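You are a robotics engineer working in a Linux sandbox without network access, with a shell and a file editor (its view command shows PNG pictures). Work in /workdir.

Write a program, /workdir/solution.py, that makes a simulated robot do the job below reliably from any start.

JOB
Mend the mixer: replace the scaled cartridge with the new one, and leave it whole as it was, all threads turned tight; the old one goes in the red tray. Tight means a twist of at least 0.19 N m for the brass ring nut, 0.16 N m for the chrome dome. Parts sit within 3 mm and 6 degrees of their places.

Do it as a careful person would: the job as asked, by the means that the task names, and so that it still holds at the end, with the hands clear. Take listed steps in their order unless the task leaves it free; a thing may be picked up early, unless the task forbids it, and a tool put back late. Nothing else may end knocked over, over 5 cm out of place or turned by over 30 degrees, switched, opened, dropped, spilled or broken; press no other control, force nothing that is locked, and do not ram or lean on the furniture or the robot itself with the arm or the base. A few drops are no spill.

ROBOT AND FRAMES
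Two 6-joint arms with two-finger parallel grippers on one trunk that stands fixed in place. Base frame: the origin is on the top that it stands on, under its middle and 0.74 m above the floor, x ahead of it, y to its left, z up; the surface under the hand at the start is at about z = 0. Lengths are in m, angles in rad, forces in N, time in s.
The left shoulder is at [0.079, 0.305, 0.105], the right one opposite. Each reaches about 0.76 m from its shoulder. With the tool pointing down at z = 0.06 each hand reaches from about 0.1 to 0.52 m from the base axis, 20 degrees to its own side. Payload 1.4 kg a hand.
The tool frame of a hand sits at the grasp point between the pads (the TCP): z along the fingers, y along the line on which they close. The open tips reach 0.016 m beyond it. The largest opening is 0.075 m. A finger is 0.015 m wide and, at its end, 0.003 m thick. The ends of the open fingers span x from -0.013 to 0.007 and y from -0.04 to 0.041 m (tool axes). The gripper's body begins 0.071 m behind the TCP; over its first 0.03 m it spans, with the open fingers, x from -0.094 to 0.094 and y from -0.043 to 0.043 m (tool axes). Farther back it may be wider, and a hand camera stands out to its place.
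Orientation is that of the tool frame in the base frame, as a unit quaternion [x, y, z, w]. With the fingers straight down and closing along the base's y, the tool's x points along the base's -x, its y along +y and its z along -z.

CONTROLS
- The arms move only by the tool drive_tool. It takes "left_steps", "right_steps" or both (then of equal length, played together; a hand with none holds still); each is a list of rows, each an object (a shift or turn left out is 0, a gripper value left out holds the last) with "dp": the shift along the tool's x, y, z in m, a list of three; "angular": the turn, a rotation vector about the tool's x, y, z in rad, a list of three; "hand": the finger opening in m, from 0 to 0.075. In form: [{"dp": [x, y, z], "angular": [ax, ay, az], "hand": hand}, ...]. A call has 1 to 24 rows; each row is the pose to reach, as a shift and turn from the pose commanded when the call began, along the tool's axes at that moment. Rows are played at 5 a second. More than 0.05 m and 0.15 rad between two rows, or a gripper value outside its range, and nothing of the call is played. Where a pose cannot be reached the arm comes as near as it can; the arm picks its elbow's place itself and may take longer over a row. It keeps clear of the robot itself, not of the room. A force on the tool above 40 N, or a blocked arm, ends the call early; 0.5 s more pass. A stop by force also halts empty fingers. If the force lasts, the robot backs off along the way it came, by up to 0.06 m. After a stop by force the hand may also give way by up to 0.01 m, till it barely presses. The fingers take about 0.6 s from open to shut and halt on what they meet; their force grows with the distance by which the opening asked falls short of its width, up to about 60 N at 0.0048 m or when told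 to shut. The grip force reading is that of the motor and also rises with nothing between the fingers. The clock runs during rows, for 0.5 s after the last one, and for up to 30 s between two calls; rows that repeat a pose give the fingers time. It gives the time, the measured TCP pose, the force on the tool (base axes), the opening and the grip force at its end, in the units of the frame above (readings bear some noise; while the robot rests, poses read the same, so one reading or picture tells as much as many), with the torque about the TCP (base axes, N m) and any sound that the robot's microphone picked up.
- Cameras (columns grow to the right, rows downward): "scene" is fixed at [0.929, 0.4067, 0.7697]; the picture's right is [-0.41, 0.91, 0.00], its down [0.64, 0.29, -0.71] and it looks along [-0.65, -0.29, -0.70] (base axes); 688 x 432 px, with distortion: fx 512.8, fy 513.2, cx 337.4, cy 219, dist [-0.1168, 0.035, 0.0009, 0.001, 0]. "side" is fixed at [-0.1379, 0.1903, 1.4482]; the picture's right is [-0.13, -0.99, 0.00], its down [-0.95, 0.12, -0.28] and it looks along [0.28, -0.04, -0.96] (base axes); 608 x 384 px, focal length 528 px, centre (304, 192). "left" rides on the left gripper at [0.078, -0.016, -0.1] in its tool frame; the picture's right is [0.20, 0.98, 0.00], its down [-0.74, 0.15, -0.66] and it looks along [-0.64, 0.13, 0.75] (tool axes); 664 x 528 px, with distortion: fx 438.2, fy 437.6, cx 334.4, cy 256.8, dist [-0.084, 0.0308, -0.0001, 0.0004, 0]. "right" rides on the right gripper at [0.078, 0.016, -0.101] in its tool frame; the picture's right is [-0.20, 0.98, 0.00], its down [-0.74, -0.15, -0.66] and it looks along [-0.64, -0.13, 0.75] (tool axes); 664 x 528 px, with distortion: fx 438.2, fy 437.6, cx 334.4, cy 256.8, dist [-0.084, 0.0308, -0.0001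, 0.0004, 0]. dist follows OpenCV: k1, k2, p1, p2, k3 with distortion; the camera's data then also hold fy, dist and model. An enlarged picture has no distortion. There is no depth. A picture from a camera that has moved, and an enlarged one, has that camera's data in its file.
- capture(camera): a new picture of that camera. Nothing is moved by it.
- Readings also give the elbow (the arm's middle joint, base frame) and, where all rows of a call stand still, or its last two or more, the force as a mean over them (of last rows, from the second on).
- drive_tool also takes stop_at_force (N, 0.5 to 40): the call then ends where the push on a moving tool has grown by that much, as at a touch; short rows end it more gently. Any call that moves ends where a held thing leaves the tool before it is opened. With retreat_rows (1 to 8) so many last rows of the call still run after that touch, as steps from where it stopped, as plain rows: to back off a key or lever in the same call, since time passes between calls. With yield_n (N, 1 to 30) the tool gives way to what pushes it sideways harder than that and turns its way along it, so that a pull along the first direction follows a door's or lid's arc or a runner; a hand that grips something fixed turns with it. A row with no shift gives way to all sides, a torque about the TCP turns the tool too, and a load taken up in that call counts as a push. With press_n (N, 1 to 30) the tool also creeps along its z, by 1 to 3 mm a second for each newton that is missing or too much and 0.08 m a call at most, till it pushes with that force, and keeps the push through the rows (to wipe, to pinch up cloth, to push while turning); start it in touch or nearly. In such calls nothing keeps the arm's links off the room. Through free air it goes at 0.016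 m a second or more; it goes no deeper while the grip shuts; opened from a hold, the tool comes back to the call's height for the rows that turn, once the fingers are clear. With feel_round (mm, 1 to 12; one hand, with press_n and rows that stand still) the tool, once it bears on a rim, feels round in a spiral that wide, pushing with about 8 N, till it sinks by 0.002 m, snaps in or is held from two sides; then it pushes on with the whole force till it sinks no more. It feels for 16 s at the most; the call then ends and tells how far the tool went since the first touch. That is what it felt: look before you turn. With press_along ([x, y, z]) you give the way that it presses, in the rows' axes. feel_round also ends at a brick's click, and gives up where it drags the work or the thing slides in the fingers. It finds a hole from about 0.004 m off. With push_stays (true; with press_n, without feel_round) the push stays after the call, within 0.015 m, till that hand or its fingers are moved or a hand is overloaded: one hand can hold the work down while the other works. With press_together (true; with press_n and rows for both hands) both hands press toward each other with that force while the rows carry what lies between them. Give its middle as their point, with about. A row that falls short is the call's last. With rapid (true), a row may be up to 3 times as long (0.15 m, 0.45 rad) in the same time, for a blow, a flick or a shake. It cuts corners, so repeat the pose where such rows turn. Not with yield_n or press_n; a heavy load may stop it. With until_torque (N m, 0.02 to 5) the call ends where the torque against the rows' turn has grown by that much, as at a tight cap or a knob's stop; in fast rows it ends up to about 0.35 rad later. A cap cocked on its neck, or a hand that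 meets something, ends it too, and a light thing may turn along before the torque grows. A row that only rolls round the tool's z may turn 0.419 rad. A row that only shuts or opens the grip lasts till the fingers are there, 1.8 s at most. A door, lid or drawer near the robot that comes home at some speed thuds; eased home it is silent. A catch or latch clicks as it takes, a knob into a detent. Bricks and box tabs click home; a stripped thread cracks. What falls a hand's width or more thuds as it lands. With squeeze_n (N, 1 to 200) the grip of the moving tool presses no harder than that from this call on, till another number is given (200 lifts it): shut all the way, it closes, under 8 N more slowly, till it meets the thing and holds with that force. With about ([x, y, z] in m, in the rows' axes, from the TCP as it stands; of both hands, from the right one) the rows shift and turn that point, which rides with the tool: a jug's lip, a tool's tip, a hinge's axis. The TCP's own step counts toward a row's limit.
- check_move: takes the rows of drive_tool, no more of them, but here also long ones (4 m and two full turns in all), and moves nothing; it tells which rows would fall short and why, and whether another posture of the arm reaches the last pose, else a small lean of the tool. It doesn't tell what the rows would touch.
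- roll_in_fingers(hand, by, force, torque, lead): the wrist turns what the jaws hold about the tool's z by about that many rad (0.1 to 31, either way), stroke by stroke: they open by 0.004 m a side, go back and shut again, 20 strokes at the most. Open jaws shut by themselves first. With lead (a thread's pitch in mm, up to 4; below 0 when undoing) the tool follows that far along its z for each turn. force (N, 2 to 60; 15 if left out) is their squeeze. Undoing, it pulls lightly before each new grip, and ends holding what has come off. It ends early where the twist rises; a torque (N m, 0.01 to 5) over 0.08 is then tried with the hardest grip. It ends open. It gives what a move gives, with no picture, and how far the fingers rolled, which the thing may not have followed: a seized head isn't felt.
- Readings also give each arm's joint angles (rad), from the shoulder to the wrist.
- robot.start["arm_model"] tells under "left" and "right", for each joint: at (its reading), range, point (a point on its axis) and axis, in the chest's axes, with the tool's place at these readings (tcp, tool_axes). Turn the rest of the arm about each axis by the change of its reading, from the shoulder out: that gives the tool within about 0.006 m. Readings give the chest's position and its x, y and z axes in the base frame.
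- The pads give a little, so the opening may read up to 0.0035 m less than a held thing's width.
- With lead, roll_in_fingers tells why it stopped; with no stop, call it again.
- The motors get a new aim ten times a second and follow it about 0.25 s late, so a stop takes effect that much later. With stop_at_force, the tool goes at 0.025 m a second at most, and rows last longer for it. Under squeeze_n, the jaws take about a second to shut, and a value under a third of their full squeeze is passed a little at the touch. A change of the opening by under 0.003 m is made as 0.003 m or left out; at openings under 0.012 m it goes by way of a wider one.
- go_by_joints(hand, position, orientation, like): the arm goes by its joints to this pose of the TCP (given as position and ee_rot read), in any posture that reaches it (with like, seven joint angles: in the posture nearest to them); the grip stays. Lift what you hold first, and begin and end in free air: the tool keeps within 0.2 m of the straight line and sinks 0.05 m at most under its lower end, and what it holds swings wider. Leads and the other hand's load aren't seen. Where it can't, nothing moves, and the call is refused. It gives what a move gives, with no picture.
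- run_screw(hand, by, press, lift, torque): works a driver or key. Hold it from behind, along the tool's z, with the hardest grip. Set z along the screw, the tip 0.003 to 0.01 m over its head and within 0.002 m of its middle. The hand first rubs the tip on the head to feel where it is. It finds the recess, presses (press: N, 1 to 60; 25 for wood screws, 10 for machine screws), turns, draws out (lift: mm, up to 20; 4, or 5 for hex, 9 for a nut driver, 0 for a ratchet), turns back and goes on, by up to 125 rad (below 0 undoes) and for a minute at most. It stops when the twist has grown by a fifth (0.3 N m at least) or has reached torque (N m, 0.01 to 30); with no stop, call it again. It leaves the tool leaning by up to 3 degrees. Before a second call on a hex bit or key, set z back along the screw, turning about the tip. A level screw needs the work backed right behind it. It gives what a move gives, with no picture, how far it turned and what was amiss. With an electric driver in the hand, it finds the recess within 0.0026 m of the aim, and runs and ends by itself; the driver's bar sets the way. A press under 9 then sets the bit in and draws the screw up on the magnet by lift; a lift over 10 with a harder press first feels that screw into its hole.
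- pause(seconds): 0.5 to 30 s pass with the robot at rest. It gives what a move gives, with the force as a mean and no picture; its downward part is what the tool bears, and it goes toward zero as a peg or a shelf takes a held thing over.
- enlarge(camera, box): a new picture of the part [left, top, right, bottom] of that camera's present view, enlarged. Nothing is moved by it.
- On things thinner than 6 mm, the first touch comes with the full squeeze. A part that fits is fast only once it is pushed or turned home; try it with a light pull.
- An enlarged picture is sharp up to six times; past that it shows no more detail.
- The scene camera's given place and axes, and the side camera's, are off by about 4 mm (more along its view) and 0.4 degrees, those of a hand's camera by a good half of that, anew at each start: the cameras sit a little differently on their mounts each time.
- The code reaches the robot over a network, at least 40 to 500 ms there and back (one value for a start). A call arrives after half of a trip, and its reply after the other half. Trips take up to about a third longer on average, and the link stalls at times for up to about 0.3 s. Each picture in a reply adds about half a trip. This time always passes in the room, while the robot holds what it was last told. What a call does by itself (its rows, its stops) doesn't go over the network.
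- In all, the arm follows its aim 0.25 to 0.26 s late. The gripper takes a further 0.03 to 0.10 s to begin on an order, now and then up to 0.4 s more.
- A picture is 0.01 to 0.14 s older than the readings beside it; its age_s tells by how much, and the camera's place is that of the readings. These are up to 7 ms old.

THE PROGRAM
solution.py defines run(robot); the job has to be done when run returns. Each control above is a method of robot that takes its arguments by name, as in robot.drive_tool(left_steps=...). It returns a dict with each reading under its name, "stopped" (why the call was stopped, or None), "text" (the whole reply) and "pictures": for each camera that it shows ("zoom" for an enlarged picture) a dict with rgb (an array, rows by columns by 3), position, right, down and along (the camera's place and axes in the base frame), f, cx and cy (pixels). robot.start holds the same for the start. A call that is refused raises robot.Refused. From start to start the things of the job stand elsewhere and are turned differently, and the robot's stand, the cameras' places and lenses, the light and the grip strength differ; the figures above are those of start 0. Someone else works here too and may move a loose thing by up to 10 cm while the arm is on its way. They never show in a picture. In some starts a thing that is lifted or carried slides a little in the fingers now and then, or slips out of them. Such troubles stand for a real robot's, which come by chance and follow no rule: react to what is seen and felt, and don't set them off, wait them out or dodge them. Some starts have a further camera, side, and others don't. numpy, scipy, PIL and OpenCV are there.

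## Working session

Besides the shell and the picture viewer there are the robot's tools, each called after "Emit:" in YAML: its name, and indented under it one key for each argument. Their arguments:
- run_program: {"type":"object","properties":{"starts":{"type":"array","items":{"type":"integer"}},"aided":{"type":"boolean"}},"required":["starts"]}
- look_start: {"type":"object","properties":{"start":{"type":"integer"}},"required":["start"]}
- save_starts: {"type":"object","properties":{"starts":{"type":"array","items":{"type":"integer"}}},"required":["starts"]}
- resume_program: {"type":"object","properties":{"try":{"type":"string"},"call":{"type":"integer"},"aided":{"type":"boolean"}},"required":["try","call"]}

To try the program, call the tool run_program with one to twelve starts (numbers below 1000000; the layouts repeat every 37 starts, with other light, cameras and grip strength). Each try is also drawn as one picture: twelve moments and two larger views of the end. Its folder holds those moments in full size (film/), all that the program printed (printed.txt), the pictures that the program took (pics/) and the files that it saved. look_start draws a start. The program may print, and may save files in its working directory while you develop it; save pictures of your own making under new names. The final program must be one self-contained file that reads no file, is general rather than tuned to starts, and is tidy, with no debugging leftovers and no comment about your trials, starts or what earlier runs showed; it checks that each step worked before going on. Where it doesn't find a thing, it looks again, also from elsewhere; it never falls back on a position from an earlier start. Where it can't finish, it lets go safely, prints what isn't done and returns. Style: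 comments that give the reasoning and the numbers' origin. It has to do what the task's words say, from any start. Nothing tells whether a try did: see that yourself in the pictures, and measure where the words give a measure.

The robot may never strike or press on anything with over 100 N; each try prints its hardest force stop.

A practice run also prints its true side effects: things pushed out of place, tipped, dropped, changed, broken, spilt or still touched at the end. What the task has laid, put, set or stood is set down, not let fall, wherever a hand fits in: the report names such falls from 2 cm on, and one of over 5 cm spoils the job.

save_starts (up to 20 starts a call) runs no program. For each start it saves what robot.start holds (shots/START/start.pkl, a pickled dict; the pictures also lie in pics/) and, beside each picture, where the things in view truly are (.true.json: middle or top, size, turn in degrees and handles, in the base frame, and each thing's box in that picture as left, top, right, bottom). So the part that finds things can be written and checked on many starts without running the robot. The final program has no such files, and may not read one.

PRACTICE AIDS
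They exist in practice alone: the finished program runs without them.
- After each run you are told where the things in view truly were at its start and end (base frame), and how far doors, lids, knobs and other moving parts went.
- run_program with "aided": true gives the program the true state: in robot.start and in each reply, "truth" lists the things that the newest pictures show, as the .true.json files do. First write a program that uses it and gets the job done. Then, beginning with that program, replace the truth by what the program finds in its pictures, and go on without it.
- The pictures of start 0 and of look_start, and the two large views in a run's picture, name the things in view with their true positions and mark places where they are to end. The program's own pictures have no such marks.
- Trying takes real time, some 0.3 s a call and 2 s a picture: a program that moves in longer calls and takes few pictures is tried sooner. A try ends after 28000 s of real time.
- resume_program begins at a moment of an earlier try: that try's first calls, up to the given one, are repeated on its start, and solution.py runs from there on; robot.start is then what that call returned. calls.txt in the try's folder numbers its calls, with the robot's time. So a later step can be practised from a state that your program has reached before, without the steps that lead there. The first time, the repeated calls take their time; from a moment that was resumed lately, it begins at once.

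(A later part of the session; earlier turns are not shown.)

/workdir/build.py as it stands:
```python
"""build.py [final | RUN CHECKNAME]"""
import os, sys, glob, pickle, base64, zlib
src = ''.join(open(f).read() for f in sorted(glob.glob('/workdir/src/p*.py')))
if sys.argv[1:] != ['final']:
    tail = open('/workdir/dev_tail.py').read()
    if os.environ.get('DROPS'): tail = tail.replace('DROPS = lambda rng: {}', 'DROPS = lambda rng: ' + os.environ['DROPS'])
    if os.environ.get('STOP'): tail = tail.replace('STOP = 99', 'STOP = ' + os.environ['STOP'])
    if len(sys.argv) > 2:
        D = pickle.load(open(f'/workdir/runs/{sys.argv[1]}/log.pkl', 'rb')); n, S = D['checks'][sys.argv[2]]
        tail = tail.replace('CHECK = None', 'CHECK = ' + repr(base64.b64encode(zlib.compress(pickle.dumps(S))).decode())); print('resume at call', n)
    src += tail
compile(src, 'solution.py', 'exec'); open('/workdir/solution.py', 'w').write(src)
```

```bash
cd /workdir && cat src/p2*.py src/p3*.py src/p4*.py
```

```text
# ---------------------------------------------------------------------------- where to look from

def postures(arm, toward, count, seed):
    """Random postures (as joint readings) with the hand over the table in a given direction.

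    They lie round the one with the upper arm upright, the forearm level and the fingers down.
    """
    rng = np.random.default_rng(seed)
    swivel = arm.kin.home[0] + arm.bearing(arm.kin.tool.p) - toward
    middle = np.array([swivel, 0.0, 1.7, 1.25, math.pi / 2, 0.0])
    spread = np.array([0.7, 0.7, 0.6, 0.25, 0.7, 1.95])
    return middle + spread * rng.uniform(-1, 1, (count, 6))


def foresee(arm, joints, points, allowed, margin=25):
    """The postures whose tool pose is allowed, and which of the points each would show."""
    view = View(arm.robot.start['pictures'][arm.side], arm)
    kept, shown = [], []
    for q in joints[arm.kin.room(joints).min(1) > arm.SPARE]:
        view.tool = arm.pose_at(q)
        if allowed(view.tool) and arm.kin.agility(q) > 0.15:    # below, the joints have to whirl
            steep = unit(view.camera.p - points)[:, 2] > 0.55       # a grazing look tells little
            kept.append(q)
            shown.append(view.sees(points, margin, 3 * MM) & steep)
    return np.array(kept).reshape(-1, 6), np.array(shown).reshape(-1, len(points))


def covering(joints, shown, count):
    """A few postures that between them show as many of the points as they can."""
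    worth, chosen = np.ones(shown.shape[1]), []
    for _ in range(min(count, len(joints))):
        best = np.argmax(shown @ worth)
        chosen.append(joints[best])
        worth[shown[best]] *= 0.2
    return chosen


def spread_out(joints, traits, count):
    """Postures whose traits are as unlike each other as possible."""
    apart, chosen = np.linalg.norm(traits - traits.sum(0) / max(len(traits), 1), axis=1), []
    for _ in range(min(count, len(joints))):
        best = np.argmax(apart)
        distance = np.linalg.norm(traits - traits[best], axis=1)
        apart = np.minimum(apart, distance) if chosen else distance
        chosen.append(joints[best])
    return chosen


def tour(start, joints):
    """The postures in an order that makes for short moves."""
    left, order = list(joints), []
    while left:
        start = left.pop(int(np.argmin([np.linalg.norm(q - start) for q in left])))
        order.append(start)
    return order


# ---------------------------------------------------------------------------- calibration

SHARED = 4      # so many neighbouring points on an edge share their errors, and count as one


def robust_weights(residuals, scale):
    """Cauchy weights: a residual of several times the scale hardly counts."""
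    return 1 / (1 + (residuals / scale) ** 2) / scale ** 2


def fit_mount(arm, views):
    """Find where the camera truly sits on the hand, from the outline of the open fingers.

    The fingers stay put in all pictures while the background changes, so the mean picture
    shows them dark on an even ground.
    """
    view = copy.copy(views[0])
    view.tool, arm.mount = Pose(), arm.given_mount
    light = np.mean([np.log(v.smooth().mean(2) + 10) for v in views], 0)
    points, tangents = [], []
    for side in (-1, 1):
        for line, sense in ((FINGER_OUTER, 1), (FINGER_INNER, -1)):
            p, t = along_lines((line + [0, view.width / 2, 0]) * [1, side, 1], 2.5 * MM)
            points.append(p)
            tangents.append(t * side * sense)
    points, tangents = np.concatenate(points), np.concatenate(tangents)
    normals = view.across(points, tangents)[1]
    # The mount is some 3 mm off, more along the view: search three times as far, then refine.
    steps = np.arange(-8, 8.1) * MM
    shifts = grid(steps, steps, 1.5 * steps[::2]) @ arm.mount.R.T
    pixels = view.project(points + shifts[:, None])
    contrast = view.sample(light, pixels + 3 * normals) - view.sample(light, pixels - 3 * normals)
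    shift = shifts[np.argmax(np.minimum(contrast, 0.4).mean(1))]
    for reach in (5, 3, 2, 2):
        pixels, normals = view.across(points + shift, tangents)
        steps, rises = view.profiles(light, pixels, normals, reach)
        offsets, heights = best_peaks(steps, rises, rises)
        slopes = view.slopes(points + shift, normals)
        weighted = slopes.T * robust_weights(offsets, reach / 3) * (heights > 0.02)
        shift = shift + np.linalg.solve(weighted @ slopes + np.eye(3), weighted @ offsets)
    if np.median(np.abs(offsets)) > 1:
        raise Mishap('the fingers are not seen clearly enough to calibrate the camera')
    arm.mount = arm.given_mount.shifted(-shift)
    # The fingers are a neutral grey, which tells the colour of the light.
    faces = view.project(grid([6.5 * MM], [-1, 1], np.arange(-45, -20) * MM)
                         * [1, view.width / 2 + 5 * MM, 1] + shift)
    grey = np.sum([v.sample(v.rgb, faces).mean(0) for v in views], 0)
    arm.white = grey / grey.mean()


class Plan:
    """The table seen from above, as a map of cells, from some pictures."""
    CELL = 4 * MM

    def __init__(self, views, middle, reach, level, relief=None):
        steps = np.arange(-reach, reach, self.CELL)
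        self.cells = grid(middle[0] + steps, middle[1] + steps, [level])
        if relief:
            self.cells[:, 2] += relief(self.cells)
        self.views, self.shape = views, (len(steps), len(steps))
        self.seen = np.array([view.sees(self.cells) for view in views])

    def share(self, colour):
        """In what share of the pictures that show a cell it has this colour."""
        hits = [view.sample(view.colours[colour], view.project(self.cells)) for view in self.views]
        return (hits * self.seen).sum(0) / np.maximum(self.seen.sum(0), 1)

    def specks(self, colour):
        """Like `share`, but without the areas of that colour that are too wide to be a part."""
        share = self.share(colour).reshape(self.shape).astype(np.float32)
        narrow = (cv2.GaussianBlur(share, (0, 0), 0.03 / self.CELL) < 0.5).astype(np.uint8)
        return (share * (cv2.distanceTransform(narrow, cv2.DIST_L2, 3) > 0.04 / self.CELL)).ravel()

    def busy(self, unseen):
        """How dense the edges are at each cell, in the picture that shows it plainest."""
        values = [view.sample(view.busy, view.project(self.cells)) for view in self.views]
        return np.where(self.seen.any(0), np.where(self.seen, values, 1).min(0), unseen)

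    def blobs(self, evidence):
        """Weight and middle of each patch where the evidence is above zero."""
        evidence = cv2.GaussianBlur(evidence.reshape(self.shape).astype(np.float32), (0, 0), 1.5)
        count, labels = cv2.connectedComponents((evidence > 0).astype(np.uint8))
        patches = [(evidence * (labels == label)).ravel() for label in range(1, count)]
        return [(patch.sum(), patch @ self.cells / patch.sum()) for patch in patches]

    def rectangle(self, evidence, size):
        """Pose of the rectangle that covers the most evidence, and the mean of it there."""
        evidence = (evidence * self.seen.any(0)).reshape(self.shape).astype(np.float32)
        half = math.ceil(math.hypot(*size) / 2 / self.CELL)
        steps = np.arange(-half, half + 1) * self.CELL
        best = None, -1.0
        for yaw in np.radians(np.arange(0, 180, 2)):
            inset = np.array(size) / 2 - np.abs(grid(steps, steps) @ turn(yaw * UP)[:2, :2])
            mask = np.clip(inset.min(1) / self.CELL + 0.5, 0, 1).reshape(len(steps), -1)
            means = cv2.filter2D(evidence, -1, mask / mask.sum(), borderType=cv2.BORDER_CONSTANT)
            if means.max() > best[1]:
                best = standing(self.cells[means.argmax()] * [1, 1, 0], yaw), means.max()
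        return best


class Landmark:
    """A flat rectangle of known size and height whose edges the arm is calibrated against."""

    def __init__(self, size, level, green_inside, pose):
        self.size, self.level, self.green_inside, self.pose = size, level, green_inside, pose
        corners = np.array([(1, 1, 0), (-1, 1, 0), (-1, -1, 0), (1, -1, 0)]) * [*size, 0] / 2
        self.points, tangents = along_lines(corners + level * UP, sum(size) / 90, closed=True)
        self.tangents = -tangents

    def covers(self, points, margin=0.0):
        return (np.abs(self.pose.inv()(points)[:, :2]) < np.array(self.size) / 2 + margin).all(1)

    def edges(self, view, reach, others):
        """Outline points, their normals in the picture, and how many pixels off the edge is found.

        Also returns how many points should have shown an edge.
        """
        points, rough = self.pose(self.points), reach > 15
        shown = view.sees(points, -reach, 0) if rough else view.sees(points, reach + 3, 3 * MM)
        for other in others:
            shown &= ~other.hides(view.camera.p, points, 2 * MM)
        pixels, normals = view.across(points[shown], self.tangents[shown] @ self.pose.R.T)
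        if rough:
            # Far from the fit, the board's edge is where the last green ends, going outward.
            green = view.colours['green'].astype(np.float32)
            steps, rises = view.profiles(-green, pixels, normals, reach, 1)
            offsets, heights = best_peaks(steps, rises, (rises > 0.3) * (steps + reach + 1))
            beyond = view.on_level(pixels + (offsets + 4)[:, None] * normals, self.level)
            found = (heights > 0.3) & view.sees(beyond, 5, 3 * MM)
        else:
            steps, rises = view.profiles(view.off_green, pixels, normals, reach, 3)
            if self.green_inside:
                # The wooden rim gives a second rise farther out: take the first clear one.
                merit = (rises > 0.45 * rises.max(1, keepdims=True)) * (reach + 1 - steps)
            else:
                merit = rises = -rises
            offsets, heights = best_peaks(steps, rises, merit)
            found = heights > 2.0
        return points[shown][found], normals[found], offsets[found], shown.sum()


# How large each of the arm's errors may be, as a standard deviation, in the order of `Arm.errors`.
# The tool is 2 to 6 degrees off in all.  An offset of the first joint would only turn the whole
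# scene, which does no harm, so it is held at zero.
ERROR_SPREAD = np.r_[np.radians([0.01, 3, 3, 3, 3, 3]),
                     np.radians([0.001, 0.1, 0.3, 0.4, 0.8, 0.3]),
                     [0.003] * 6,
                     [2 * MM] * 3, np.radians([0.3] * 3),
                     4 * MM, np.radians([0.5, 1.2]),
                     [0.007] * 9]
SLACK = np.radians([0.08] * 6)


def calibrate(arm, views, landmarks, reaches, others=()):
    """Fit the arm's errors and the landmarks' places so that all pictures agree (Gauss-Newton).

    Each round looks for the edges within a reach, in pixels.  Each picture also gets a little
    slack of its own in each joint, for what the model lacks.  Returns the share of the
    landmarks' outlines that is then found within a pixel.
    """
    own = len(arm.errors)
    first_view = own + 3 * len(landmarks)
    spread = np.r_[ERROR_SPREAD, np.ones(first_view - own), np.tile(SLACK, len(views))]
    for reach in reaches:
        rows, misses, tried = [], [], 0
        for i, view in enumerate(views):
            twists = arm.twists(view.q + view.slack)
            for k, landmark in enumerate(landmarks):
                points, normals, offsets, count = landmark.edges(view, reach, others)
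                slopes = view.slopes(points, normals)
                spin = np.cross(points - landmark.pose.p, slopes)[:, 2]
                row = np.zeros((len(points), len(spread)))
                row[:, :own] = -np.c_[slopes, np.cross(points, slopes)] @ twists.T
                row[:, own + 3 * k:][:, :3] = np.c_[slopes[:, :2], spin]
                row[:, first_view + 6 * i:][:, :6] = row[:, :6]
                rows.append(row)
                misses.append(offsets)
                tried += count
        rows, misses = np.concatenate(rows), np.concatenate(misses)
        now = np.concatenate([arm.errors, np.zeros(first_view - own), *[v.slack for v in views]])
        step = np.zeros(len(spread))
        for scale in np.geomspace(reach / 2, max(reach / 12, 0.7), 6):
            weighted = rows.T * robust_weights(misses - rows @ step, scale) / SHARED
            step = np.linalg.solve(weighted @ rows + np.diag(spread ** -2),
                                   weighted @ misses - now / spread ** 2)
        arm.errors = arm.errors + step[:own]
        for landmark, (x, y, yaw) in zip(landmarks, step[own:first_view].reshape(-1, 3)):
            landmark.pose = landmark.pose.turned(yaw * UP).shifted([x, y, 0])
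        for view, slack in zip(views, step[first_view:].reshape(-1, 6)):
            view.slack = view.slack + slack
            view.tool = arm.pose_at(view.q + view.slack)
    return np.sum(np.abs(misses - rows @ step) < 1.0) / max(tried, 1)


# ---------------------------------------------------------------------------- the parts

# The board's green face, the mixer's base plate and the tray: sizes, and heights above the table.
BOARD_SIZE, BOARD_TOP = (0.5978, 0.2578), 10 * MM
PLATE_SIZE, PLATE_TOP = (0.16, 0.12), 22.7 * MM
TRAY_SIZE, TRAY_FLOOR, TRAY_RIM = (0.13, 0.10), 14 * MM, 35 * MM

# Outlines in mm as measured in the hand camera's pictures.  Each part's origin is at the bottom
# of its axis; the spout and the lever's handle point along +x, the cartridge's rib along +y.
CARTRIDGE_BODY = [lathe((16.3, 0), (17.5, 1.2), (17.5, 35.5)),
                  lathe((12, 35.5), (12, 54.5), (10.8, 57))]
STEM = box((-4.5, 4.5), (-4.5, 4.5), (57, 73))
SPOUT = np.r_[box((15,), (-14.4, 14.4), (42, 67.6)), box((114.4,), (-14.4, 14.4), (75, 86.6))]
HANDLE = np.r_[box((15,), (-10.3, 10.3), (14, 22.7)), box((15,), (-9.2, 9.2), (24.2,)),
               box((93.5,), (-10.3, 10.3), (28, 30)), box((93.5,), (-9.2, 9.2), (31.5,))]
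SOLIDS = {
    'mixer': [box((-80, 80), (-60, 60), (10, 22.7)), lathe((27.4, 22.7), (27.4, 27.8)),
              lathe((23, 27.8), (23, 118)), SPOUT],
    'cartridge': [*CARTRIDGE_BODY, STEM],
    'nut': [lathe((18.3, 0), (19.5, 0.8), (19.5, 6)), lathe((17.6, 6), (17.6, 18))],
    'dome': [lathe((23.5, 0), (23.5, 12.5), (19.5, 15.5), (13.7, 16.8))],
    'lever': [lathe((21, 0), (22.4, 2), (22.5, 20), (21.2, 22.2), (16.4, 24.5), (5, 26.4)), HANDLE],
}
# The rims of holes, and the lever's two dots for hot and cold.
RINGS = {
    'mixer': [lathe((20, 118))],
    'cartridge': [],
    'nut': [lathe((13.2, 0)), lathe((12.5, 18))],
    'dome': [lathe((21.3, 0)), lathe((13.7, 16.8))],
    'lever': [lathe((6.5, 0)), *[lathe((2, 26.5), sides=16) + [0, y, 0] for y in (-3.2, 3.2)]],
}
BORES = {'nut': lathe((13.2, -1), (12.5, 19)),
         'dome': lathe((21.3, -1), (21.3, 11.2), (13.7, 16.9))}

# Heights of a part's bottom above the table, in mm: where it is home in the mixer; where it can
# first catch as it comes down; and where it comes to rest, which for the nut and the dome is on
# the start of the thread.
SEATS = {'mixer': 0.0, 'cartridge': 76.5, 'nut': 112.0, 'dome': 118.0, 'lever': 136.0}
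CATCHES = {'cartridge': 118.0, 'nut': 133.5, 'dome': 130.0, 'lever': 149.5}
RESTS = {'cartridge': 76.5, 'nut': 117.5, 'dome': 120.0, 'lever': 136.0}

# A loose cartridge's turn is unknown at first, so it is looked for with a round stem.
ROUND_CARTRIDGE = Shape(*CARTRIDGE_BODY, lathe((5.3, 57), (5.3, 73), sides=24))
TRAY = Shape(*[box((s * 62, s * 65), (-50, 50), (10, 35)) for s in (-1, 1)],
             *[box((-65, 65), (s * 47, s * 50), (10, 35)) for s in (-1, 1)])
TRAY_HULL = Solid(TRAY.corners)


@lru_cache(maxsize=None)
def assembly(*kinds):
    """The shape of some parts as they sit together; the first of them gives the origin."""
    def placed(table):
        return [points + (SEATS[kind] - SEATS[kinds[0]]) * UP
                for kind in kinds for points in table[kind]]
    return Shape(*placed(SOLIDS), rings=placed(RINGS), bore=BORES.get(kinds[0]))


class Thing:
    """A shape at a place."""

    def __init__(self, name, shape, pose=None):
        self.name, self.shape, self.pose = name, shape, pose

    def hides(self, eye, points, grown=0.0):
        local = self.pose.inv()
        return self.shape.hides(local(eye), local(points), grown)

    def distance(self, other):
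        """Clearance to another thing, or 0.05 m if it is at least that."""
        relative = self.pose.inv() @ other.pose
        return min(self.shape.distance(relative(other.shape.probes)),
                   other.shape.distance(relative.inv()(self.shape.probes)))

    @property
    def heights(self):
        z = self.pose(self.shape.corners)[:, 2]
        return z.min(), z.max()


# ---------------------------------------------------------------------------- measuring parts

def expected_edges(view, shape, pose, others, spacing):
    """Points about `spacing` pixels apart on the edges that the shape would show there."""
    eye = view.camera.p
    points, vectors = shape.outline(pose.inv()(eye))
    points, vectors = pose(points), vectors @ pose.R.T
    ends = view.project(points + vectors / 2), view.project(points - vectors / 2)
    lengths = np.linalg.norm(ends[1] - ends[0], axis=1)
    reached = np.cumsum(lengths * view.framed(view.project(points)))
    marks = np.arange(spacing / 2, reached.max(initial=0), spacing)
    piece = np.searchsorted(reached, marks)
    vectors = vectors[piece]
    points = points[piece] + vectors * (0.5 - (reached[piece] - marks) / lengths[piece])[:, None]
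    shown = view.sees(points, 5, 0.5 * MM)
    for other in others:
        shown &= ~other.hides(eye, points, -0.3 * MM)
    return points[shown], vectors[shown]


def doubled(normals):
    """Directions in the form in which `View.grain` holds them."""
    return np.c_[normals[:, 0] ** 2 - normals[:, 1] ** 2, 2 * normals[:, 0] * normals[:, 1]]


def agreement(view, field, points, tangents, shifts):
    """For each shift of the points: how many lie on edges that run their way, less those across."""
    pixels = view.project(points + shifts[:, None])
    way = doubled(view.across(points, tangents)[1])
    return ((view.sample(field, pixels) * way).sum(2) * view.framed(pixels)).sum(1)


def scan(views, shape, poses, shifts, step, others=()):
    """Try every pose with every shift, which lie `step` apart; returns the best, and its score."""
    scores, counts = np.zeros((len(poses), len(shifts))), np.zeros(len(poses))
    for view in views:
        per_m = view.focal[0] / np.linalg.norm(poses[0].p - view.camera.p)
        field = cv2.GaussianBlur(view.grain, (0, 0), max(0.4 * step * per_m, 0.5))
        for i, pose in enumerate(poses):
            points, tangents = expected_edges(view, shape, pose, others, 3 * MM * per_m)
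            scores[i] += agreement(view, field, points, tangents, shifts)
            counts[i] += len(points)
    scores /= counts[:, None] + 10      # the extra keeps a few lucky points from winning
    i, k = np.unravel_index(scores.argmax(), scores.shape)
    return poses[i].shifted(shifts[k]), scores[i, k]


def sweep(views, shape, poses, middle, reach, rise, step=3 * MM):
    """Like `scan`, for very many poses round one middle, shifted that far aside and in height.

    Seen from afar a shift only moves the outline across the picture, so many shifts look alike.
    Returns each of the poses with its best shift, the best first.
    """
    steps = np.arange(-round(reach / step), round(reach / step) + 1) * step
    shifts, looks = grid(steps, steps, steps[np.abs(steps) < rise + step / 2]), []
    for view in views:
        per_m = view.focal[0] / np.linalg.norm(middle - view.camera.p)
        moves = (view.project(middle + shifts) - view.project(middle)) / (0.7 * step * per_m)
        moves, which = np.unique(np.round(moves), axis=0, return_inverse=True)
        field = cv2.GaussianBlur(view.grain, (0, 0), 0.4 * step * per_m)
        field[[0, -1]] = field[:, [0, -1]] = 0
        looks.append((view, per_m, field, moves * 0.7 * step * per_m, which.ravel()))
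    found = []
    for pose in poses:
        scores, count = np.zeros(len(shifts)), 0
        for view, per_m, field, moves, which in looks:
            points, tangents = expected_edges(view, shape, pose, (), 4 * MM * per_m)
            pixels, normals = view.across(points, tangents)
            grain = view.sample(field, pixels + moves[:, None])
            scores += np.einsum('snk,nk->s', grain, doubled(normals))[which]
            count += len(points)
        # Where the pictures leave the height open, the least change of it wins.
        scores = scores / (count + 30) - 0.02 * np.abs(shifts[:, 2]) / rise
        found.append((scores.max(), pose.shifted(shifts[scores.argmax()])))
    return [pose for _, pose in sorted(found, key=lambda entry: -entry[0])]


def level_shifts(reach, step):
    """A square grid of shifts in the x-y plane."""
    steps = np.arange(-round(reach / step), round(reach / step) + 1) * step
    return grid(steps, steps, [0.0])


def level_freedom(shift, rise, yaw):
    """The ways in which a resting thing's pose is unsure, as `refine` takes them."""
    return np.diag([shift, shift, rise, 0.003, 0.003, yaw])


def refine(views, shape, pose, freedom, others=(), reaches=(2.5, 1.5, 0.8, 0.8)):
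    """Pull a pose onto the nearest edges in the pictures (Gauss-Newton, robustly weighted).

    Each row of `freedom` is one way in which it may move: a shift and turn of one standard
    deviation.  Each round looks for edges within a reach, in mm.  Returns the pose, and the
    share of its edges that the pictures bear out.
    """
    moved = np.zeros(len(freedom))
    for reach in reaches:
        rows, misses, scales, tried = [], [], [], 0
        for view in views:
            per_m = view.focal[0] / np.linalg.norm(pose.p - view.camera.p)
            points, tangents = expected_edges(view, shape, pose, others, max(3, 0.8 * MM * per_m))
            pixels, normals = view.across(points, tangents)
            span = max(2, round(reach * MM * per_m))
            steps, rises = view.profiles(view.tones, pixels, normals, span)
            rises = np.linalg.norm(rises, axis=2)
            # Chrome mirrors many lines, so a near edge counts for more than a strong one.
            merit = np.sqrt(rises) * np.exp(-(steps / span) ** 2)
            offsets, heights = best_peaks(steps, rises, merit)
            found = heights > 0.025
            slopes = view.slopes(points, normals)
            rows.append(np.c_[slopes, np.cross(points - pose.p, slopes)][found] @ freedom.T)
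            misses.append(offsets[found])
            scales.append(np.full(found.sum(), max(0.6, span / 5)))
            tried += len(points)
        rows, misses, scales = map(np.concatenate, (rows, misses, scales))
        step = np.zeros(len(freedom))
        for widen in (3, 2, 1, 1):
            weighted = rows.T * robust_weights(misses - rows @ step, widen * scales) / SHARED
            step = np.linalg.solve(weighted @ rows + np.eye(len(step)), weighted @ misses - moved)
        twist, moved = step @ freedom, moved + step
        pose = pose.turned(twist[3:]).shifted(twist[:3])
    return pose, np.sum(np.abs(misses - rows @ step) < 1.5 * scales) / (tried + 20)


def match(views, shape, pose, others):
    """Fit a rough pose to pictures from several sides; returns it, and how well the edges agree.

    The calibration leaves such pictures some mm apart, so each is first slid onto the outline.
    """
    slid = [copy.copy(view) for view in views]
    freedom = np.diag([3 * MM] * 3 + [0.12] * 3)
    for reach, step in ((5, 1.2), (3, 0.8), (2.5, 0.5), (1, 0.35)):
        shifts = level_shifts(reach * MM, step * MM)
        fits = [scan([view], shape, [pose], shifts @ view.camera.R.T, step * MM, others)
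                for view in slid]
        for view, (own, _) in zip(slid, fits):
            view.tool = view.tool.shifted(pose.p - own.p)
        if reach > 1:
            pose = refine(slid, shape, pose, freedom, others, [2.5 * step] * 2)[0]
    middle = np.mean([view.tool.p - moved.tool.p for view, moved in zip(views, slid)], 0)
    return pose.shifted(middle), np.mean([score for _, score in fits])
```

```bash
cd /workdir && python build.py final && wc -l solution.py && grep -n "truth\|DROP\|harness\|open(" solution.py | head; awk 'length>105' solution.py | wc -l; cp solution.py old/solution_final_v1.py
```

```text
2660 solution.py
0
```

Emit:
run_program:
  starts: [207,208,209,210,211,212,213,214,215,216,217,218]
  aided: false

```text
start 207: the program ran to its end; ended at 694 s after 415 calls; force stops 0; side effects: none; picture: runs/051_start207/film.png
truly, at the start (base frame, m): new cartridge middle [0.221, 0.41, 0.047], turned -140.0 degrees; chrome dome middle [0.335, 0.195, 0.126], turned -180.0 degrees; tap lever middle [0.299, 0.195, 0.152], turned -180.0 degrees; scrap top [0.36, 0.345, 0.014], turned -90.0 degrees; red tray middle [0.36, 0.345, 0.023], turned -90.0 degrees; basin mixer middle [0.317, 0.195, 0.064], turned -180.0 degrees; basin mixer leaflet middle [0.577, -0.181, 0.133], turned -93.0 degrees; tap board middle [0.32, 0.12, 0.005], turned -90.0 degrees; yellow t-shirt middle [0.49, 0.532, 0.022], its own corners (two of the hem, then the upper outer ends) [[0.513, 0.481, 0.003], [0.484, 0.536, 0.002], [0.552, 0.564, 0.001], [0.375, 0.488, 0.002]], the middle of its top edge [0.455, 0.577, 0.002], 22% lying open
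truly, at the end (base frame, m): new cartridge middle [0.336, 0.194, 0.113], turned -180.0 degrees; chrome dome middle [0.335, 0.195, 0.126], turned 16.0 degrees; tap lever middle [0.299, 0.194, 0.152], turned -179.0 degrees; scaled cartridge middle [0.361, 0.342, 0.051], turned -165.0 degrees; scrap top [0.36, 0.345, 0.014], turned -90.0 degrees; basin mixer middle [0.317, 0.195, 0.064], turned -180.0 degrees; tap board middle [0.32, 0.12, 0.005], turned -90.0 degrees; basin mixer leaflet middle [0.577, -0.181, 0.133], turned -93.0 degrees; red tray middle [0.36, 0.345, 0.023], turned -90.0 degrees; yellow t-shirt middle [0.49, 0.532, 0.022], its own corners (two of the hem, then the upper outer ends) [[0.513, 0.481, 0.003], [0.484, 0.536, 0.002], [0.552, 0.564, 0.001], [0.375, 0.488, 0.002]], the middle of its top edge [0.455, 0.577, 0.002], 22% lying open
The mixer is mended.

start 208: the program ran to its end; ended at 818 s after 460 calls; force stops 0; side effects: none; picture: runs/051_start208/film.png
truly, at the start (base frame, m): new cartridge middle [0.22, 0.384, 0.047], turned 26.0 degrees; chrome dome middle [0.335, 0.195, 0.126], turned -180.0 degrees; tap lever middle [0.299, 0.195, 0.152], turned -180.0 degrees; scrap top [0.36, 0.345, 0.014], turned -90.0 degrees; red tray middle [0.36, 0.345, 0.023], turned -90.0 degrees; basin mixer middle [0.317, 0.195, 0.064], turned -180.0 degrees; basin mixer leaflet middle [0.592, -0.219, 0.133], turned -89.0 degrees; tap board middle [0.32, 0.12, 0.005], turned -90.0 degrees; yellow t-shirt middle [0.49, 0.532, 0.022], its own corners (two of the hem, then the upper outer ends) [[0.513, 0.481, 0.003], [0.484, 0.536, 0.002], [0.552, 0.564, 0.001], [0.375, 0.488, 0.002]], the middle of its top edge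 [0.455, 0.577, 0.002], 22% lying open
truly, at the end (base frame, m): new cartridge middle [0.334, 0.19, 0.113], turned -177.0 degrees; chrome dome middle [0.334, 0.192, 0.126], turned 28.0 degrees; tap lever middle [0.298, 0.19, 0.152], turned -177.0 degrees; scaled cartridge middle [0.36, 0.343, 0.051], turned -165.0 degrees; scrap top [0.36, 0.345, 0.014], turned -90.0 degrees; basin mixer middle [0.316, 0.191, 0.064], turned -178.0 degrees; tap board middle [0.32, 0.12, 0.005], turned -90.0 degrees; basin mixer leaflet middle [0.592, -0.219, 0.133], turned -89.0 degrees; red tray middle [0.36, 0.345, 0.023], turned -90.0 degrees; yellow t-shirt middle [0.49, 0.532, 0.022], its own corners (two of the hem, then the upper outer ends) [[0.513, 0.481, 0.003], [0.484, 0.536, 0.002], [0.552, 0.564, 0.001], [0.375, 0.488, 0.002]], the middle of its top edge [0.455, 0.577, 0.002], 22% lying open
The mixer is mended.

start 209: the program ran to its end; ended at 904 s after 459 calls; force stops 0; side effects: none; picture: runs/051_start209/film.png
truly, at the start (base frame, m): new cartridge middle [0.241, 0.385, 0.047], turned -142.0 degrees; chrome dome middle [0.335, 0.195, 0.126], turned -180.0 degrees; tap lever middle [0.299, 0.195, 0.152], turned -180.0 degrees; scrap top [0.36, 0.345, 0.014], turned -90.0 degrees; red tray middle [0.36, 0.345, 0.023], turned -90.0 degrees; basin mixer middle [0.317, 0.195, 0.064], turned -180.0 degrees; basin mixer leaflet middle [0.6, -0.221, 0.133], turned -91.0 degrees; tap board middle [0.32, 0.12, 0.005], turned -90.0 degrees; yellow t-shirt middle [0.49, 0.532, 0.022], its own corners (two of the hem, then the upper outer ends) [[0.513, 0.481, 0.003], [0.484, 0.536, 0.002], [0.552, 0.564, 0.001], [0.375, 0.488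, 0.002]], the middle of its top edge [0.455, 0.577, 0.002], 22% lying open
truly, at the end (base frame, m): new cartridge middle [0.336, 0.194, 0.113], turned 180.0 degrees; chrome dome middle [0.336, 0.195, 0.126], turned 1.0 degrees; tap lever middle [0.299, 0.194, 0.152], turned -179.0 degrees; scaled cartridge middle [0.358, 0.343, 0.051], turned -179.0 degrees; scrap top [0.361, 0.345, 0.014], turned -90.0 degrees; basin mixer middle [0.318, 0.195, 0.064], turned 180.0 degrees; tap board middle [0.32, 0.12, 0.005], turned -90.0 degrees; basin mixer leaflet middle [0.6, -0.221, 0.133], turned -91.0 degrees; red tray middle [0.361, 0.345, 0.023], turned -90.0 degrees; yellow t-shirt middle [0.49, 0.532, 0.022], its own corners (two of the hem, then the upper outer ends) [[0.513, 0.481, 0.003], [0.484, 0.536, 0.002], [0.552, 0.564, 0.001], [0.375, 0.488, 0.002]], the middle of its top edge [0.455, 0.577, 0.002], 22% lying open
The mixer is mended.

start 210: the program ran to its end; ended at 749 s after 452 calls; force stops 0; side effects: none; picture: runs/051_start210/film.png
truly, at the start (base frame, m): new cartridge middle [0.237, 0.37, 0.047], turned -108.0 degrees; chrome dome middle [0.335, 0.195, 0.126], turned -180.0 degrees; tap lever middle [0.299, 0.195, 0.152], turned -180.0 degrees; scrap top [0.36, 0.345, 0.014], turned -90.0 degrees; red tray middle [0.36, 0.345, 0.023], turned -90.0 degrees; basin mixer middle [0.317, 0.195, 0.064], turned -180.0 degrees; basin mixer leaflet middle [0.59, -0.202, 0.133], turned -86.0 degrees; tap board middle [0.32, 0.12, 0.005], turned -90.0 degrees; yellow t-shirt middle [0.49, 0.532, 0.022], its own corners (two of the hem, then the upper outer ends) [[0.513, 0.481, 0.003], [0.484, 0.536, 0.002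], [0.552, 0.564, 0.001], [0.375, 0.488, 0.002]], the middle of its top edge [0.455, 0.577, 0.002], 22% lying open
truly, at the end (base frame, m): new cartridge middle [0.335, 0.194, 0.113], turned -180.0 degrees; chrome dome middle [0.335, 0.195, 0.126], turned 15.0 degrees; tap lever middle [0.299, 0.195, 0.152], turned -180.0 degrees; scaled cartridge middle [0.36, 0.342, 0.051], turned -165.0 degrees; scrap top [0.36, 0.345, 0.014], turned -90.0 degrees; basin mixer middle [0.317, 0.195, 0.064], turned 180.0 degrees; tap board middle [0.32, 0.12, 0.005], turned -90.0 degrees; basin mixer leaflet middle [0.59, -0.202, 0.133], turned -86.0 degrees; red tray middle [0.36, 0.345, 0.023], turned -90.0 degrees; yellow t-shirt middle [0.49, 0.532, 0.022], its own corners (two of the hem, then the upper outer ends) [[0.513, 0.481, 0.003], [0.484, 0.536, 0.002], [0.552, 0.564, 0.001], [0.375, 0.488, 0.002]], the middle of its top edge [0.455, 0.577, 0.002], 22% lying open
The mixer is mended.

start 211: the program ran to its end; ended at 949 s after 547 calls; force stops 0; side effects: none; picture: runs/051_start211/film.png
truly, at the start (base frame, m): new cartridge middle [0.197, 0.438, 0.047], turned -175.0 degrees; chrome dome middle [0.382, 0.247, 0.126], turned 161.0 degrees; tap lever middle [0.348, 0.259, 0.152], turned 161.0 degrees; scrap top [0.36, 0.445, 0.014], turned -90.0 degrees; red tray middle [0.36, 0.445, 0.023], turned -90.0 degrees; basin mixer middle [0.365, 0.253, 0.064], turned 161.0 degrees; tap board middle [0.32, 0.22, 0.005], turned -90.0 degrees; basin mixer leaflet middle [0.585, -0.151, 0.133], turned -88.0 degrees; yellow t-shirt middle [0.49, 0.632, 0.022], its own corners (two of the hem, then the upper outer ends) [[0.513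, 0.581, 0.003], [0.484, 0.636, 0.002], [0.552, 0.664, 0.001], [0.375, 0.588, 0.002]], the middle of its top edge [0.455, 0.677, 0.002], 22% lying open; iron middle [0.741, -0.52, 0.196], turned -90.0 degrees
truly, at the end (base frame, m): new cartridge middle [0.383, 0.246, 0.113], turned 163.0 degrees; brass ring nut middle [0.383, 0.247, 0.121], turned 175.0 degrees; chrome dome middle [0.383, 0.247, 0.126], turned -16.0 degrees; tap lever middle [0.348, 0.258, 0.152], turned 162.0 degrees; scaled cartridge middle [0.36, 0.444, 0.051], turned -149.0 degrees; scrap top [0.36, 0.445, 0.014], turned -90.0 degrees; basin mixer middle [0.366, 0.253, 0.064], turned 161.0 degrees; tap board middle [0.32, 0.22, 0.005], turned -90.0 degrees; basin mixer leaflet middle [0.585, -0.151, 0.133], turned -88.0 degrees; red tray middle [0.36, 0.445, 0.023], turned -90.0 degrees; iron middle [0.741, -0.52, 0.196], turned -90.0 degrees; yellow t-shirt middle [0.49, 0.632, 0.022], its own corners (two of the hem, then the upper outer ends) [[0.513, 0.581, 0.003], [0.484, 0.636, 0.002], [0.552, 0.664, 0.001], [0.375, 0.588, 0.002]], the middle of its top edge [0.455, 0.677, 0.002], 22% lying open
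Trying again, because a move ended early: stopped in row 5 (left hand): the held thing left the tool; the commanded pose is now the measured one.
Trying again, because a move ended early: stopped in row 5 (left hand): the held thing left the tool; the commanded pose is now the measured one.
The mixer is mended.

start 212: the program ran to its end; ended at 756 s after 473 calls; force stops 0; side effects: none; picture: runs/051_start212/film.png
truly, at the start (base frame, m): new cartridge middle [0.237, 0.296, 0.047], turned -59.0 degrees; chrome dome middle [0.335, 0.195, 0.126], turned -180.0 degrees; tap lever middle [0.299, 0.195, 0.152], turned -180.0 degrees; scrap top [0.36, 0.345, 0.014], turned -90.0 degrees; red tray middle [0.36, 0.345, 0.023], turned -90.0 degrees; basin mixer middle [0.317, 0.195, 0.064], turned -180.0 degrees; basin mixer leaflet middle [0.566, -0.267, 0.133], turned -90.0 degrees; tap board middle [0.32, 0.12, 0.005], turned -90.0 degrees; yellow t-shirt middle [0.49, 0.532, 0.022], its own corners (two of the hem, then the upper outer ends) [[0.513, 0.481, 0.003], [0.484, 0.536, 0.002], [0.552, 0.564, 0.001], [0.375, 0.488, 0.002]], the middle of its top edge [0.455, 0.577, 0.002], 22% lying open
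truly, at the end (base frame, m): new cartridge middle [0.336, 0.194, 0.113], turned -180.0 degrees; chrome dome middle [0.335, 0.195, 0.126], turned 17.0 degrees; tap lever middle [0.299, 0.194, 0.152], turned -179.0 degrees; scaled cartridge middle [0.356, 0.341, 0.051], turned -166.0 degrees; scrap top [0.36, 0.345, 0.014], turned -90.0 degrees; basin mixer middle [0.317, 0.195, 0.064], turned 180.0 degrees; basin mixer leaflet middle [0.566, -0.267, 0.133], turned -90.0 degrees; tap board middle [0.32, 0.12, 0.005], turned -90.0 degrees; red tray middle [0.36, 0.345, 0.023], turned -90.0 degrees; yellow t-shirt middle [0.49, 0.532, 0.022], its own corners (two of the hem, then the upper outer ends) [[0.513, 0.481, 0.003], [0.484, 0.536, 0.002], [0.552, 0.564, 0.001], [0.375, 0.488, 0.002]], the middle of its top edge [0.455, 0.577, 0.002], 22% lying open
The mixer is mended.

start 213: the program ran to its end; ended at 820 s after 452 calls; force stops 0; side effects: none; picture: runs/051_start213/film.png
truly, at the start (base frame, m): new cartridge middle [0.236, 0.478, 0.047], turned 165.0 degrees; chrome dome middle [0.382, 0.247, 0.126], turned 161.0 degrees; tap lever middle [0.348, 0.259, 0.152], turned 161.0 degrees; scrap top [0.36, 0.445, 0.014], turned -90.0 degrees; red tray middle [0.36, 0.445, 0.023], turned -90.0 degrees; basin mixer middle [0.365, 0.253, 0.064], turned 161.0 degrees; tap board middle [0.32, 0.22, 0.005], turned -90.0 degrees; basin mixer leaflet middle [0.61, -0.114, 0.133], turned -90.0 degrees; yellow t-shirt middle [0.49, 0.632, 0.022], its own corners (two of the hem, then the upper outer ends) [[0.513, 0.581, 0.003], [0.484, 0.636, 0.002], [0.552, 0.664, 0.001], [0.375, 0.588, 0.002]], the middle of its top edge [0.455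, 0.677, 0.002], 22% lying open
truly, at the end (base frame, m): new cartridge middle [0.383, 0.246, 0.113], turned 162.0 degrees; chrome dome middle [0.383, 0.247, 0.126], turned -14.0 degrees; tap lever middle [0.348, 0.258, 0.152], turned 162.0 degrees; scaled cartridge middle [0.359, 0.445, 0.051], turned -149.0 degrees; scrap top [0.36, 0.445, 0.014], turned -90.0 degrees; basin mixer middle [0.366, 0.253, 0.064], turned 161.0 degrees; tap board middle [0.32, 0.22, 0.005], turned -90.0 degrees; red tray middle [0.36, 0.445, 0.023], turned -90.0 degrees; basin mixer leaflet middle [0.61, -0.114, 0.133], turned -90.0 degrees; yellow t-shirt middle [0.49, 0.632, 0.022], its own corners (two of the hem, then the upper outer ends) [[0.513, 0.581, 0.003], [0.484, 0.636, 0.002], [0.552, 0.664, 0.001], [0.375, 0.588, 0.002]], the middle of its top edge [0.455, 0.677, 0.002], 22% lying open
truly, parts that move: iron heat dial turns from 0 (shut) to 270 (open) degrees: 0 at the start, 0 to 0 on the way, 0 at the end
The mixer is mended.

start 214: the program ran to its end; ended at 774 s after 441 calls; force stops 0; side effects: none; picture: runs/051_start214/film.png
truly, at the start (base frame, m): new cartridge middle [0.204, 0.352, 0.047], turned -84.0 degrees; chrome dome middle [0.335, 0.195, 0.126], turned -180.0 degrees; tap lever middle [0.299, 0.195, 0.152], turned -180.0 degrees; scrap top [0.36, 0.345, 0.014], turned -90.0 degrees; red tray middle [0.36, 0.345, 0.023], turned -90.0 degrees; basin mixer middle [0.317, 0.195, 0.064], turned -180.0 degrees; tap board middle [0.32, 0.12, 0.005], turned -90.0 degrees; basin mixer leaflet middle [0.59, -0.128, 0.133], turned -93.0 degrees; yellow t-shirt middle [0.49, 0.532, 0.022], its own corners (two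 of the hem, then the upper outer ends) [[0.513, 0.481, 0.003], [0.484, 0.536, 0.002], [0.552, 0.564, 0.001], [0.375, 0.488, 0.002]], the middle of its top edge [0.455, 0.577, 0.002], 22% lying open
truly, at the end (base frame, m): new cartridge middle [0.336, 0.194, 0.113], turned 180.0 degrees; chrome dome middle [0.335, 0.195, 0.126], turned 13.0 degrees; tap lever middle [0.299, 0.195, 0.152], turned 180.0 degrees; scaled cartridge middle [0.361, 0.343, 0.051], turned -166.0 degrees; scrap top [0.36, 0.345, 0.014], turned -90.0 degrees; basin mixer middle [0.317, 0.195, 0.064], turned 180.0 degrees; tap board middle [0.32, 0.12, 0.005], turned -90.0 degrees; red tray middle [0.36, 0.345, 0.023], turned -90.0 degrees; basin mixer leaflet middle [0.59, -0.128, 0.133], turned -93.0 degrees; yellow t-shirt middle [0.49, 0.532, 0.022], its own corners (two of the hem, then the upper outer ends) [[0.513, 0.481, 0.003], [0.484, 0.536, 0.002], [0.552, 0.564, 0.001], [0.375, 0.488, 0.002]], the middle of its top edge [0.455, 0.577, 0.002], 22% lying open
The mixer is mended.

start 215: the program ran to its end; ended at 797 s after 503 calls; force stops 0; side effects: none; picture: runs/051_start215/film.png
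truly, at the start (base frame, m): new cartridge middle [0.14, 0.385, 0.016], turned 87.0 degrees; chrome dome middle [0.382, 0.247, 0.126], turned 161.0 degrees; tap lever middle [0.348, 0.259, 0.152], turned 161.0 degrees; scrap top [0.36, 0.445, 0.014], turned -90.0 degrees; red tray middle [0.36, 0.445, 0.023], turned -90.0 degrees; basin mixer middle [0.365, 0.253, 0.064], turned 161.0 degrees; tap board middle [0.32, 0.22, 0.005], turned -90.0 degrees; basin mixer leaflet middle [0.596, -0.061, 0.133], turned -91.0 degrees; yellow t-shirt middle [0.49, 0.632, 0.022], its own corners (two of the hem, then the upper outer ends) [[0.513, 0.581, 0.003], [0.484, 0.636, 0.002], [0.552, 0.664, 0.001], [0.375, 0.588, 0.002]], the middle of its top edge [0.455, 0.677, 0.002], 22% lying open
truly, at the end (base frame, m): new cartridge middle [0.383, 0.246, 0.113], turned 162.0 degrees; chrome dome middle [0.383, 0.247, 0.126], turned 148.0 degrees; tap lever middle [0.348, 0.258, 0.152], turned 162.0 degrees; scaled cartridge middle [0.36, 0.443, 0.051], turned -150.0 degrees; scrap top [0.36, 0.445, 0.014], turned -90.0 degrees; basin mixer middle [0.366, 0.253, 0.064], turned 161.0 degrees; tap board middle [0.32, 0.22, 0.005], turned -90.0 degrees; red tray middle [0.36, 0.445, 0.023], turned -90.0 degrees; basin mixer leaflet middle [0.596, -0.061, 0.133], turned -91.0 degrees; yellow t-shirt middle [0.49, 0.632, 0.022], its own corners (two of the hem, then the upper outer ends) [[0.513, 0.581, 0.003], [0.484, 0.636, 0.002], [0.552, 0.664, 0.001], [0.375, 0.588, 0.002]], the middle of its top edge [0.455, 0.677, 0.002], 22% lying open
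truly, parts that move: iron heat dial turns from 0 (shut) to 270 (open) degrees: 0 at the start, 0 to 0 on the way, 0 at the end
The mixer is mended.

start 216: the program ran to its end; ended at 857 s after 474 calls; force stops 0; side effects: none; picture: runs/051_start216/film.png
truly, at the start (base frame, m): new cartridge middle [0.231, 0.39, 0.047], turned 131.0 degrees; chrome dome middle [0.335, 0.195, 0.126], turned -180.0 degrees; tap lever middle [0.299, 0.195, 0.152], turned -180.0 degrees; scrap top [0.36, 0.345, 0.014], turned -90.0 degrees; red tray middle [0.36, 0.345, 0.023], turned -90.0 degrees; basin mixer middle [0.317, 0.195, 0.064], turned -180.0 degrees; basin mixer leaflet middle [0.577, -0.25, 0.133], turned -88.0 degrees; tap board middle [0.32, 0.12, 0.005], turned -90.0 degrees; yellow t-shirt middle [0.49, 0.532, 0.022], its own corners (two of the hem, then the upper outer ends) [[0.513, 0.481, 0.003], [0.484, 0.536, 0.002], [0.552, 0.564, 0.001], [0.375, 0.488, 0.002]], the middle of its top edge [0.455, 0.577, 0.002], 22% lying open
truly, at the end (base frame, m): brass ring nut middle [0.335, 0.195, 0.121], turned -162.0 degrees; chrome dome middle [0.335, 0.195, 0.126], turned 15.0 degrees; tap lever middle [0.299, 0.194, 0.152], turned -179.0 degrees; scaled cartridge middle [0.358, 0.345, 0.051], turned -165.0 degrees; scrap top [0.36, 0.345, 0.014], turned -90.0 degrees; basin mixer middle [0.317, 0.195, 0.064], turned 180.0 degrees; basin mixer leaflet middle [0.577, -0.25, 0.133], turned -88.0 degrees; tap board middle [0.32, 0.12, 0.005], turned -90.0 degrees; red tray middle [0.36, 0.345, 0.023], turned -90.0 degrees; yellow t-shirt middle [0.49, 0.532, 0.022], its own corners (two of the hem, then the upper outer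 ends) [[0.513, 0.481, 0.003], [0.484, 0.536, 0.002], [0.552, 0.564, 0.001], [0.375, 0.488, 0.002]], the middle of its top edge [0.455, 0.577, 0.002], 22% lying open
Trying again, because a move ended early: stopped in row 5 (left hand): the held thing left the tool; the commanded pose is now the measured one.
The mixer is mended.

start 217: the program ran to its end; ended at 852 s after 489 calls; force stops 0; side effects: none; picture: runs/051_start217/film.png
truly, at the start (base frame, m): new cartridge middle [0.237, 0.298, 0.047], turned -31.0 degrees; chrome dome middle [0.335, 0.195, 0.126], turned -180.0 degrees; tap lever middle [0.299, 0.195, 0.152], turned -180.0 degrees; scrap top [0.27, 0.422, 0.014], turned 82.0 degrees; basin mixer middle [0.317, 0.195, 0.064], turned -180.0 degrees; basin mixer leaflet middle [0.573, -0.201, 0.133], turned -88.0 degrees; red tray middle [0.27, 0.423, 0.022], turned 82.0 degrees; tap board middle [0.32, 0.12, 0.005], turned -90.0 degrees; yellow t-shirt middle [0.49, 0.532, 0.022], its own corners (two of the hem, then the upper outer ends) [[0.513, 0.481, 0.003], [0.484, 0.536, 0.002], [0.552, 0.564, 0.001], [0.375, 0.488, 0.002]], the middle of its top edge [0.455, 0.577, 0.002], 22% lying open
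truly, at the end (base frame, m): new cartridge middle [0.336, 0.195, 0.113], turned -180.0 degrees; chrome dome middle [0.335, 0.195, 0.126], turned -176.0 degrees; tap lever middle [0.299, 0.194, 0.152], turned -179.0 degrees; scaled cartridge middle [0.271, 0.428, 0.05], turned -152.0 degrees; scrap top [0.27, 0.424, 0.013], turned 82.0 degrees; basin mixer middle [0.317, 0.195, 0.064], turned 180.0 degrees; basin mixer leaflet middle [0.573, -0.201, 0.133], turned -88.0 degrees; tap board middle [0.32, 0.12, 0.005], turned -90.0 degrees; red tray middle [0.27, 0.425, 0.022], turned 82.0 degrees; yellow t-shirt middle [0.49, 0.532, 0.022], its own corners (two of the hem, then the upper outer ends) [[0.513, 0.481, 0.003], [0.484, 0.536, 0.002], [0.552, 0.564, 0.001], [0.375, 0.488, 0.002]], the middle of its top edge [0.455, 0.577, 0.002], 22% lying open
The mixer is mended.

start 218: the program ran to its end; ended at 917 s after 468 calls; force stops 0; side effects: none; picture: runs/051_start218/film.png
truly, at the start (base frame, m): new cartridge middle [0.246, 0.363, 0.047], turned 26.0 degrees; chrome dome middle [0.335, 0.195, 0.126], turned -180.0 degrees; tap lever middle [0.299, 0.195, 0.152], turned -180.0 degrees; scrap top [0.353, 0.323, 0.014], turned 178.0 degrees; red tray middle [0.353, 0.323, 0.023], turned 178.0 degrees; basin mixer middle [0.317, 0.195, 0.064], turned -180.0 degrees; basin mixer leaflet middle [0.578, -0.178, 0.133], turned -90.0 degrees; tap board middle [0.32, 0.12, 0.005], turned -90.0 degrees; yellow t-shirt middle [0.49, 0.532, 0.022], its own corners (two of the hem, then the upper outer ends) [[0.513, 0.481, 0.003], [0.484, 0.536, 0.002], [0.552, 0.564, 0.001], [0.375, 0.488, 0.002]], the middle of its top edge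 [0.455, 0.577, 0.002], 22% lying open
truly, at the end (base frame, m): new cartridge middle [0.335, 0.193, 0.113], turned -180.0 degrees; chrome dome middle [0.334, 0.195, 0.126], turned 19.0 degrees; tap lever middle [0.298, 0.195, 0.152], turned -180.0 degrees; scaled cartridge middle [0.351, 0.323, 0.051], turned 180.0 degrees; scrap top [0.353, 0.323, 0.014], turned 178.0 degrees; basin mixer middle [0.316, 0.195, 0.064], turned 180.0 degrees; tap board middle [0.32, 0.12, 0.005], turned -90.0 degrees; basin mixer leaflet middle [0.578, -0.178, 0.133], turned -90.0 degrees; red tray middle [0.353, 0.323, 0.023], turned 178.0 degrees; yellow t-shirt middle [0.49, 0.532, 0.022], its own corners (two of the hem, then the upper outer ends) [[0.513, 0.481, 0.003], [0.484, 0.536, 0.002], [0.552, 0.564, 0.001], [0.375, 0.488, 0.002]], the middle of its top edge [0.455, 0.577, 0.002], 22% lying open
The mixer is mended.
```

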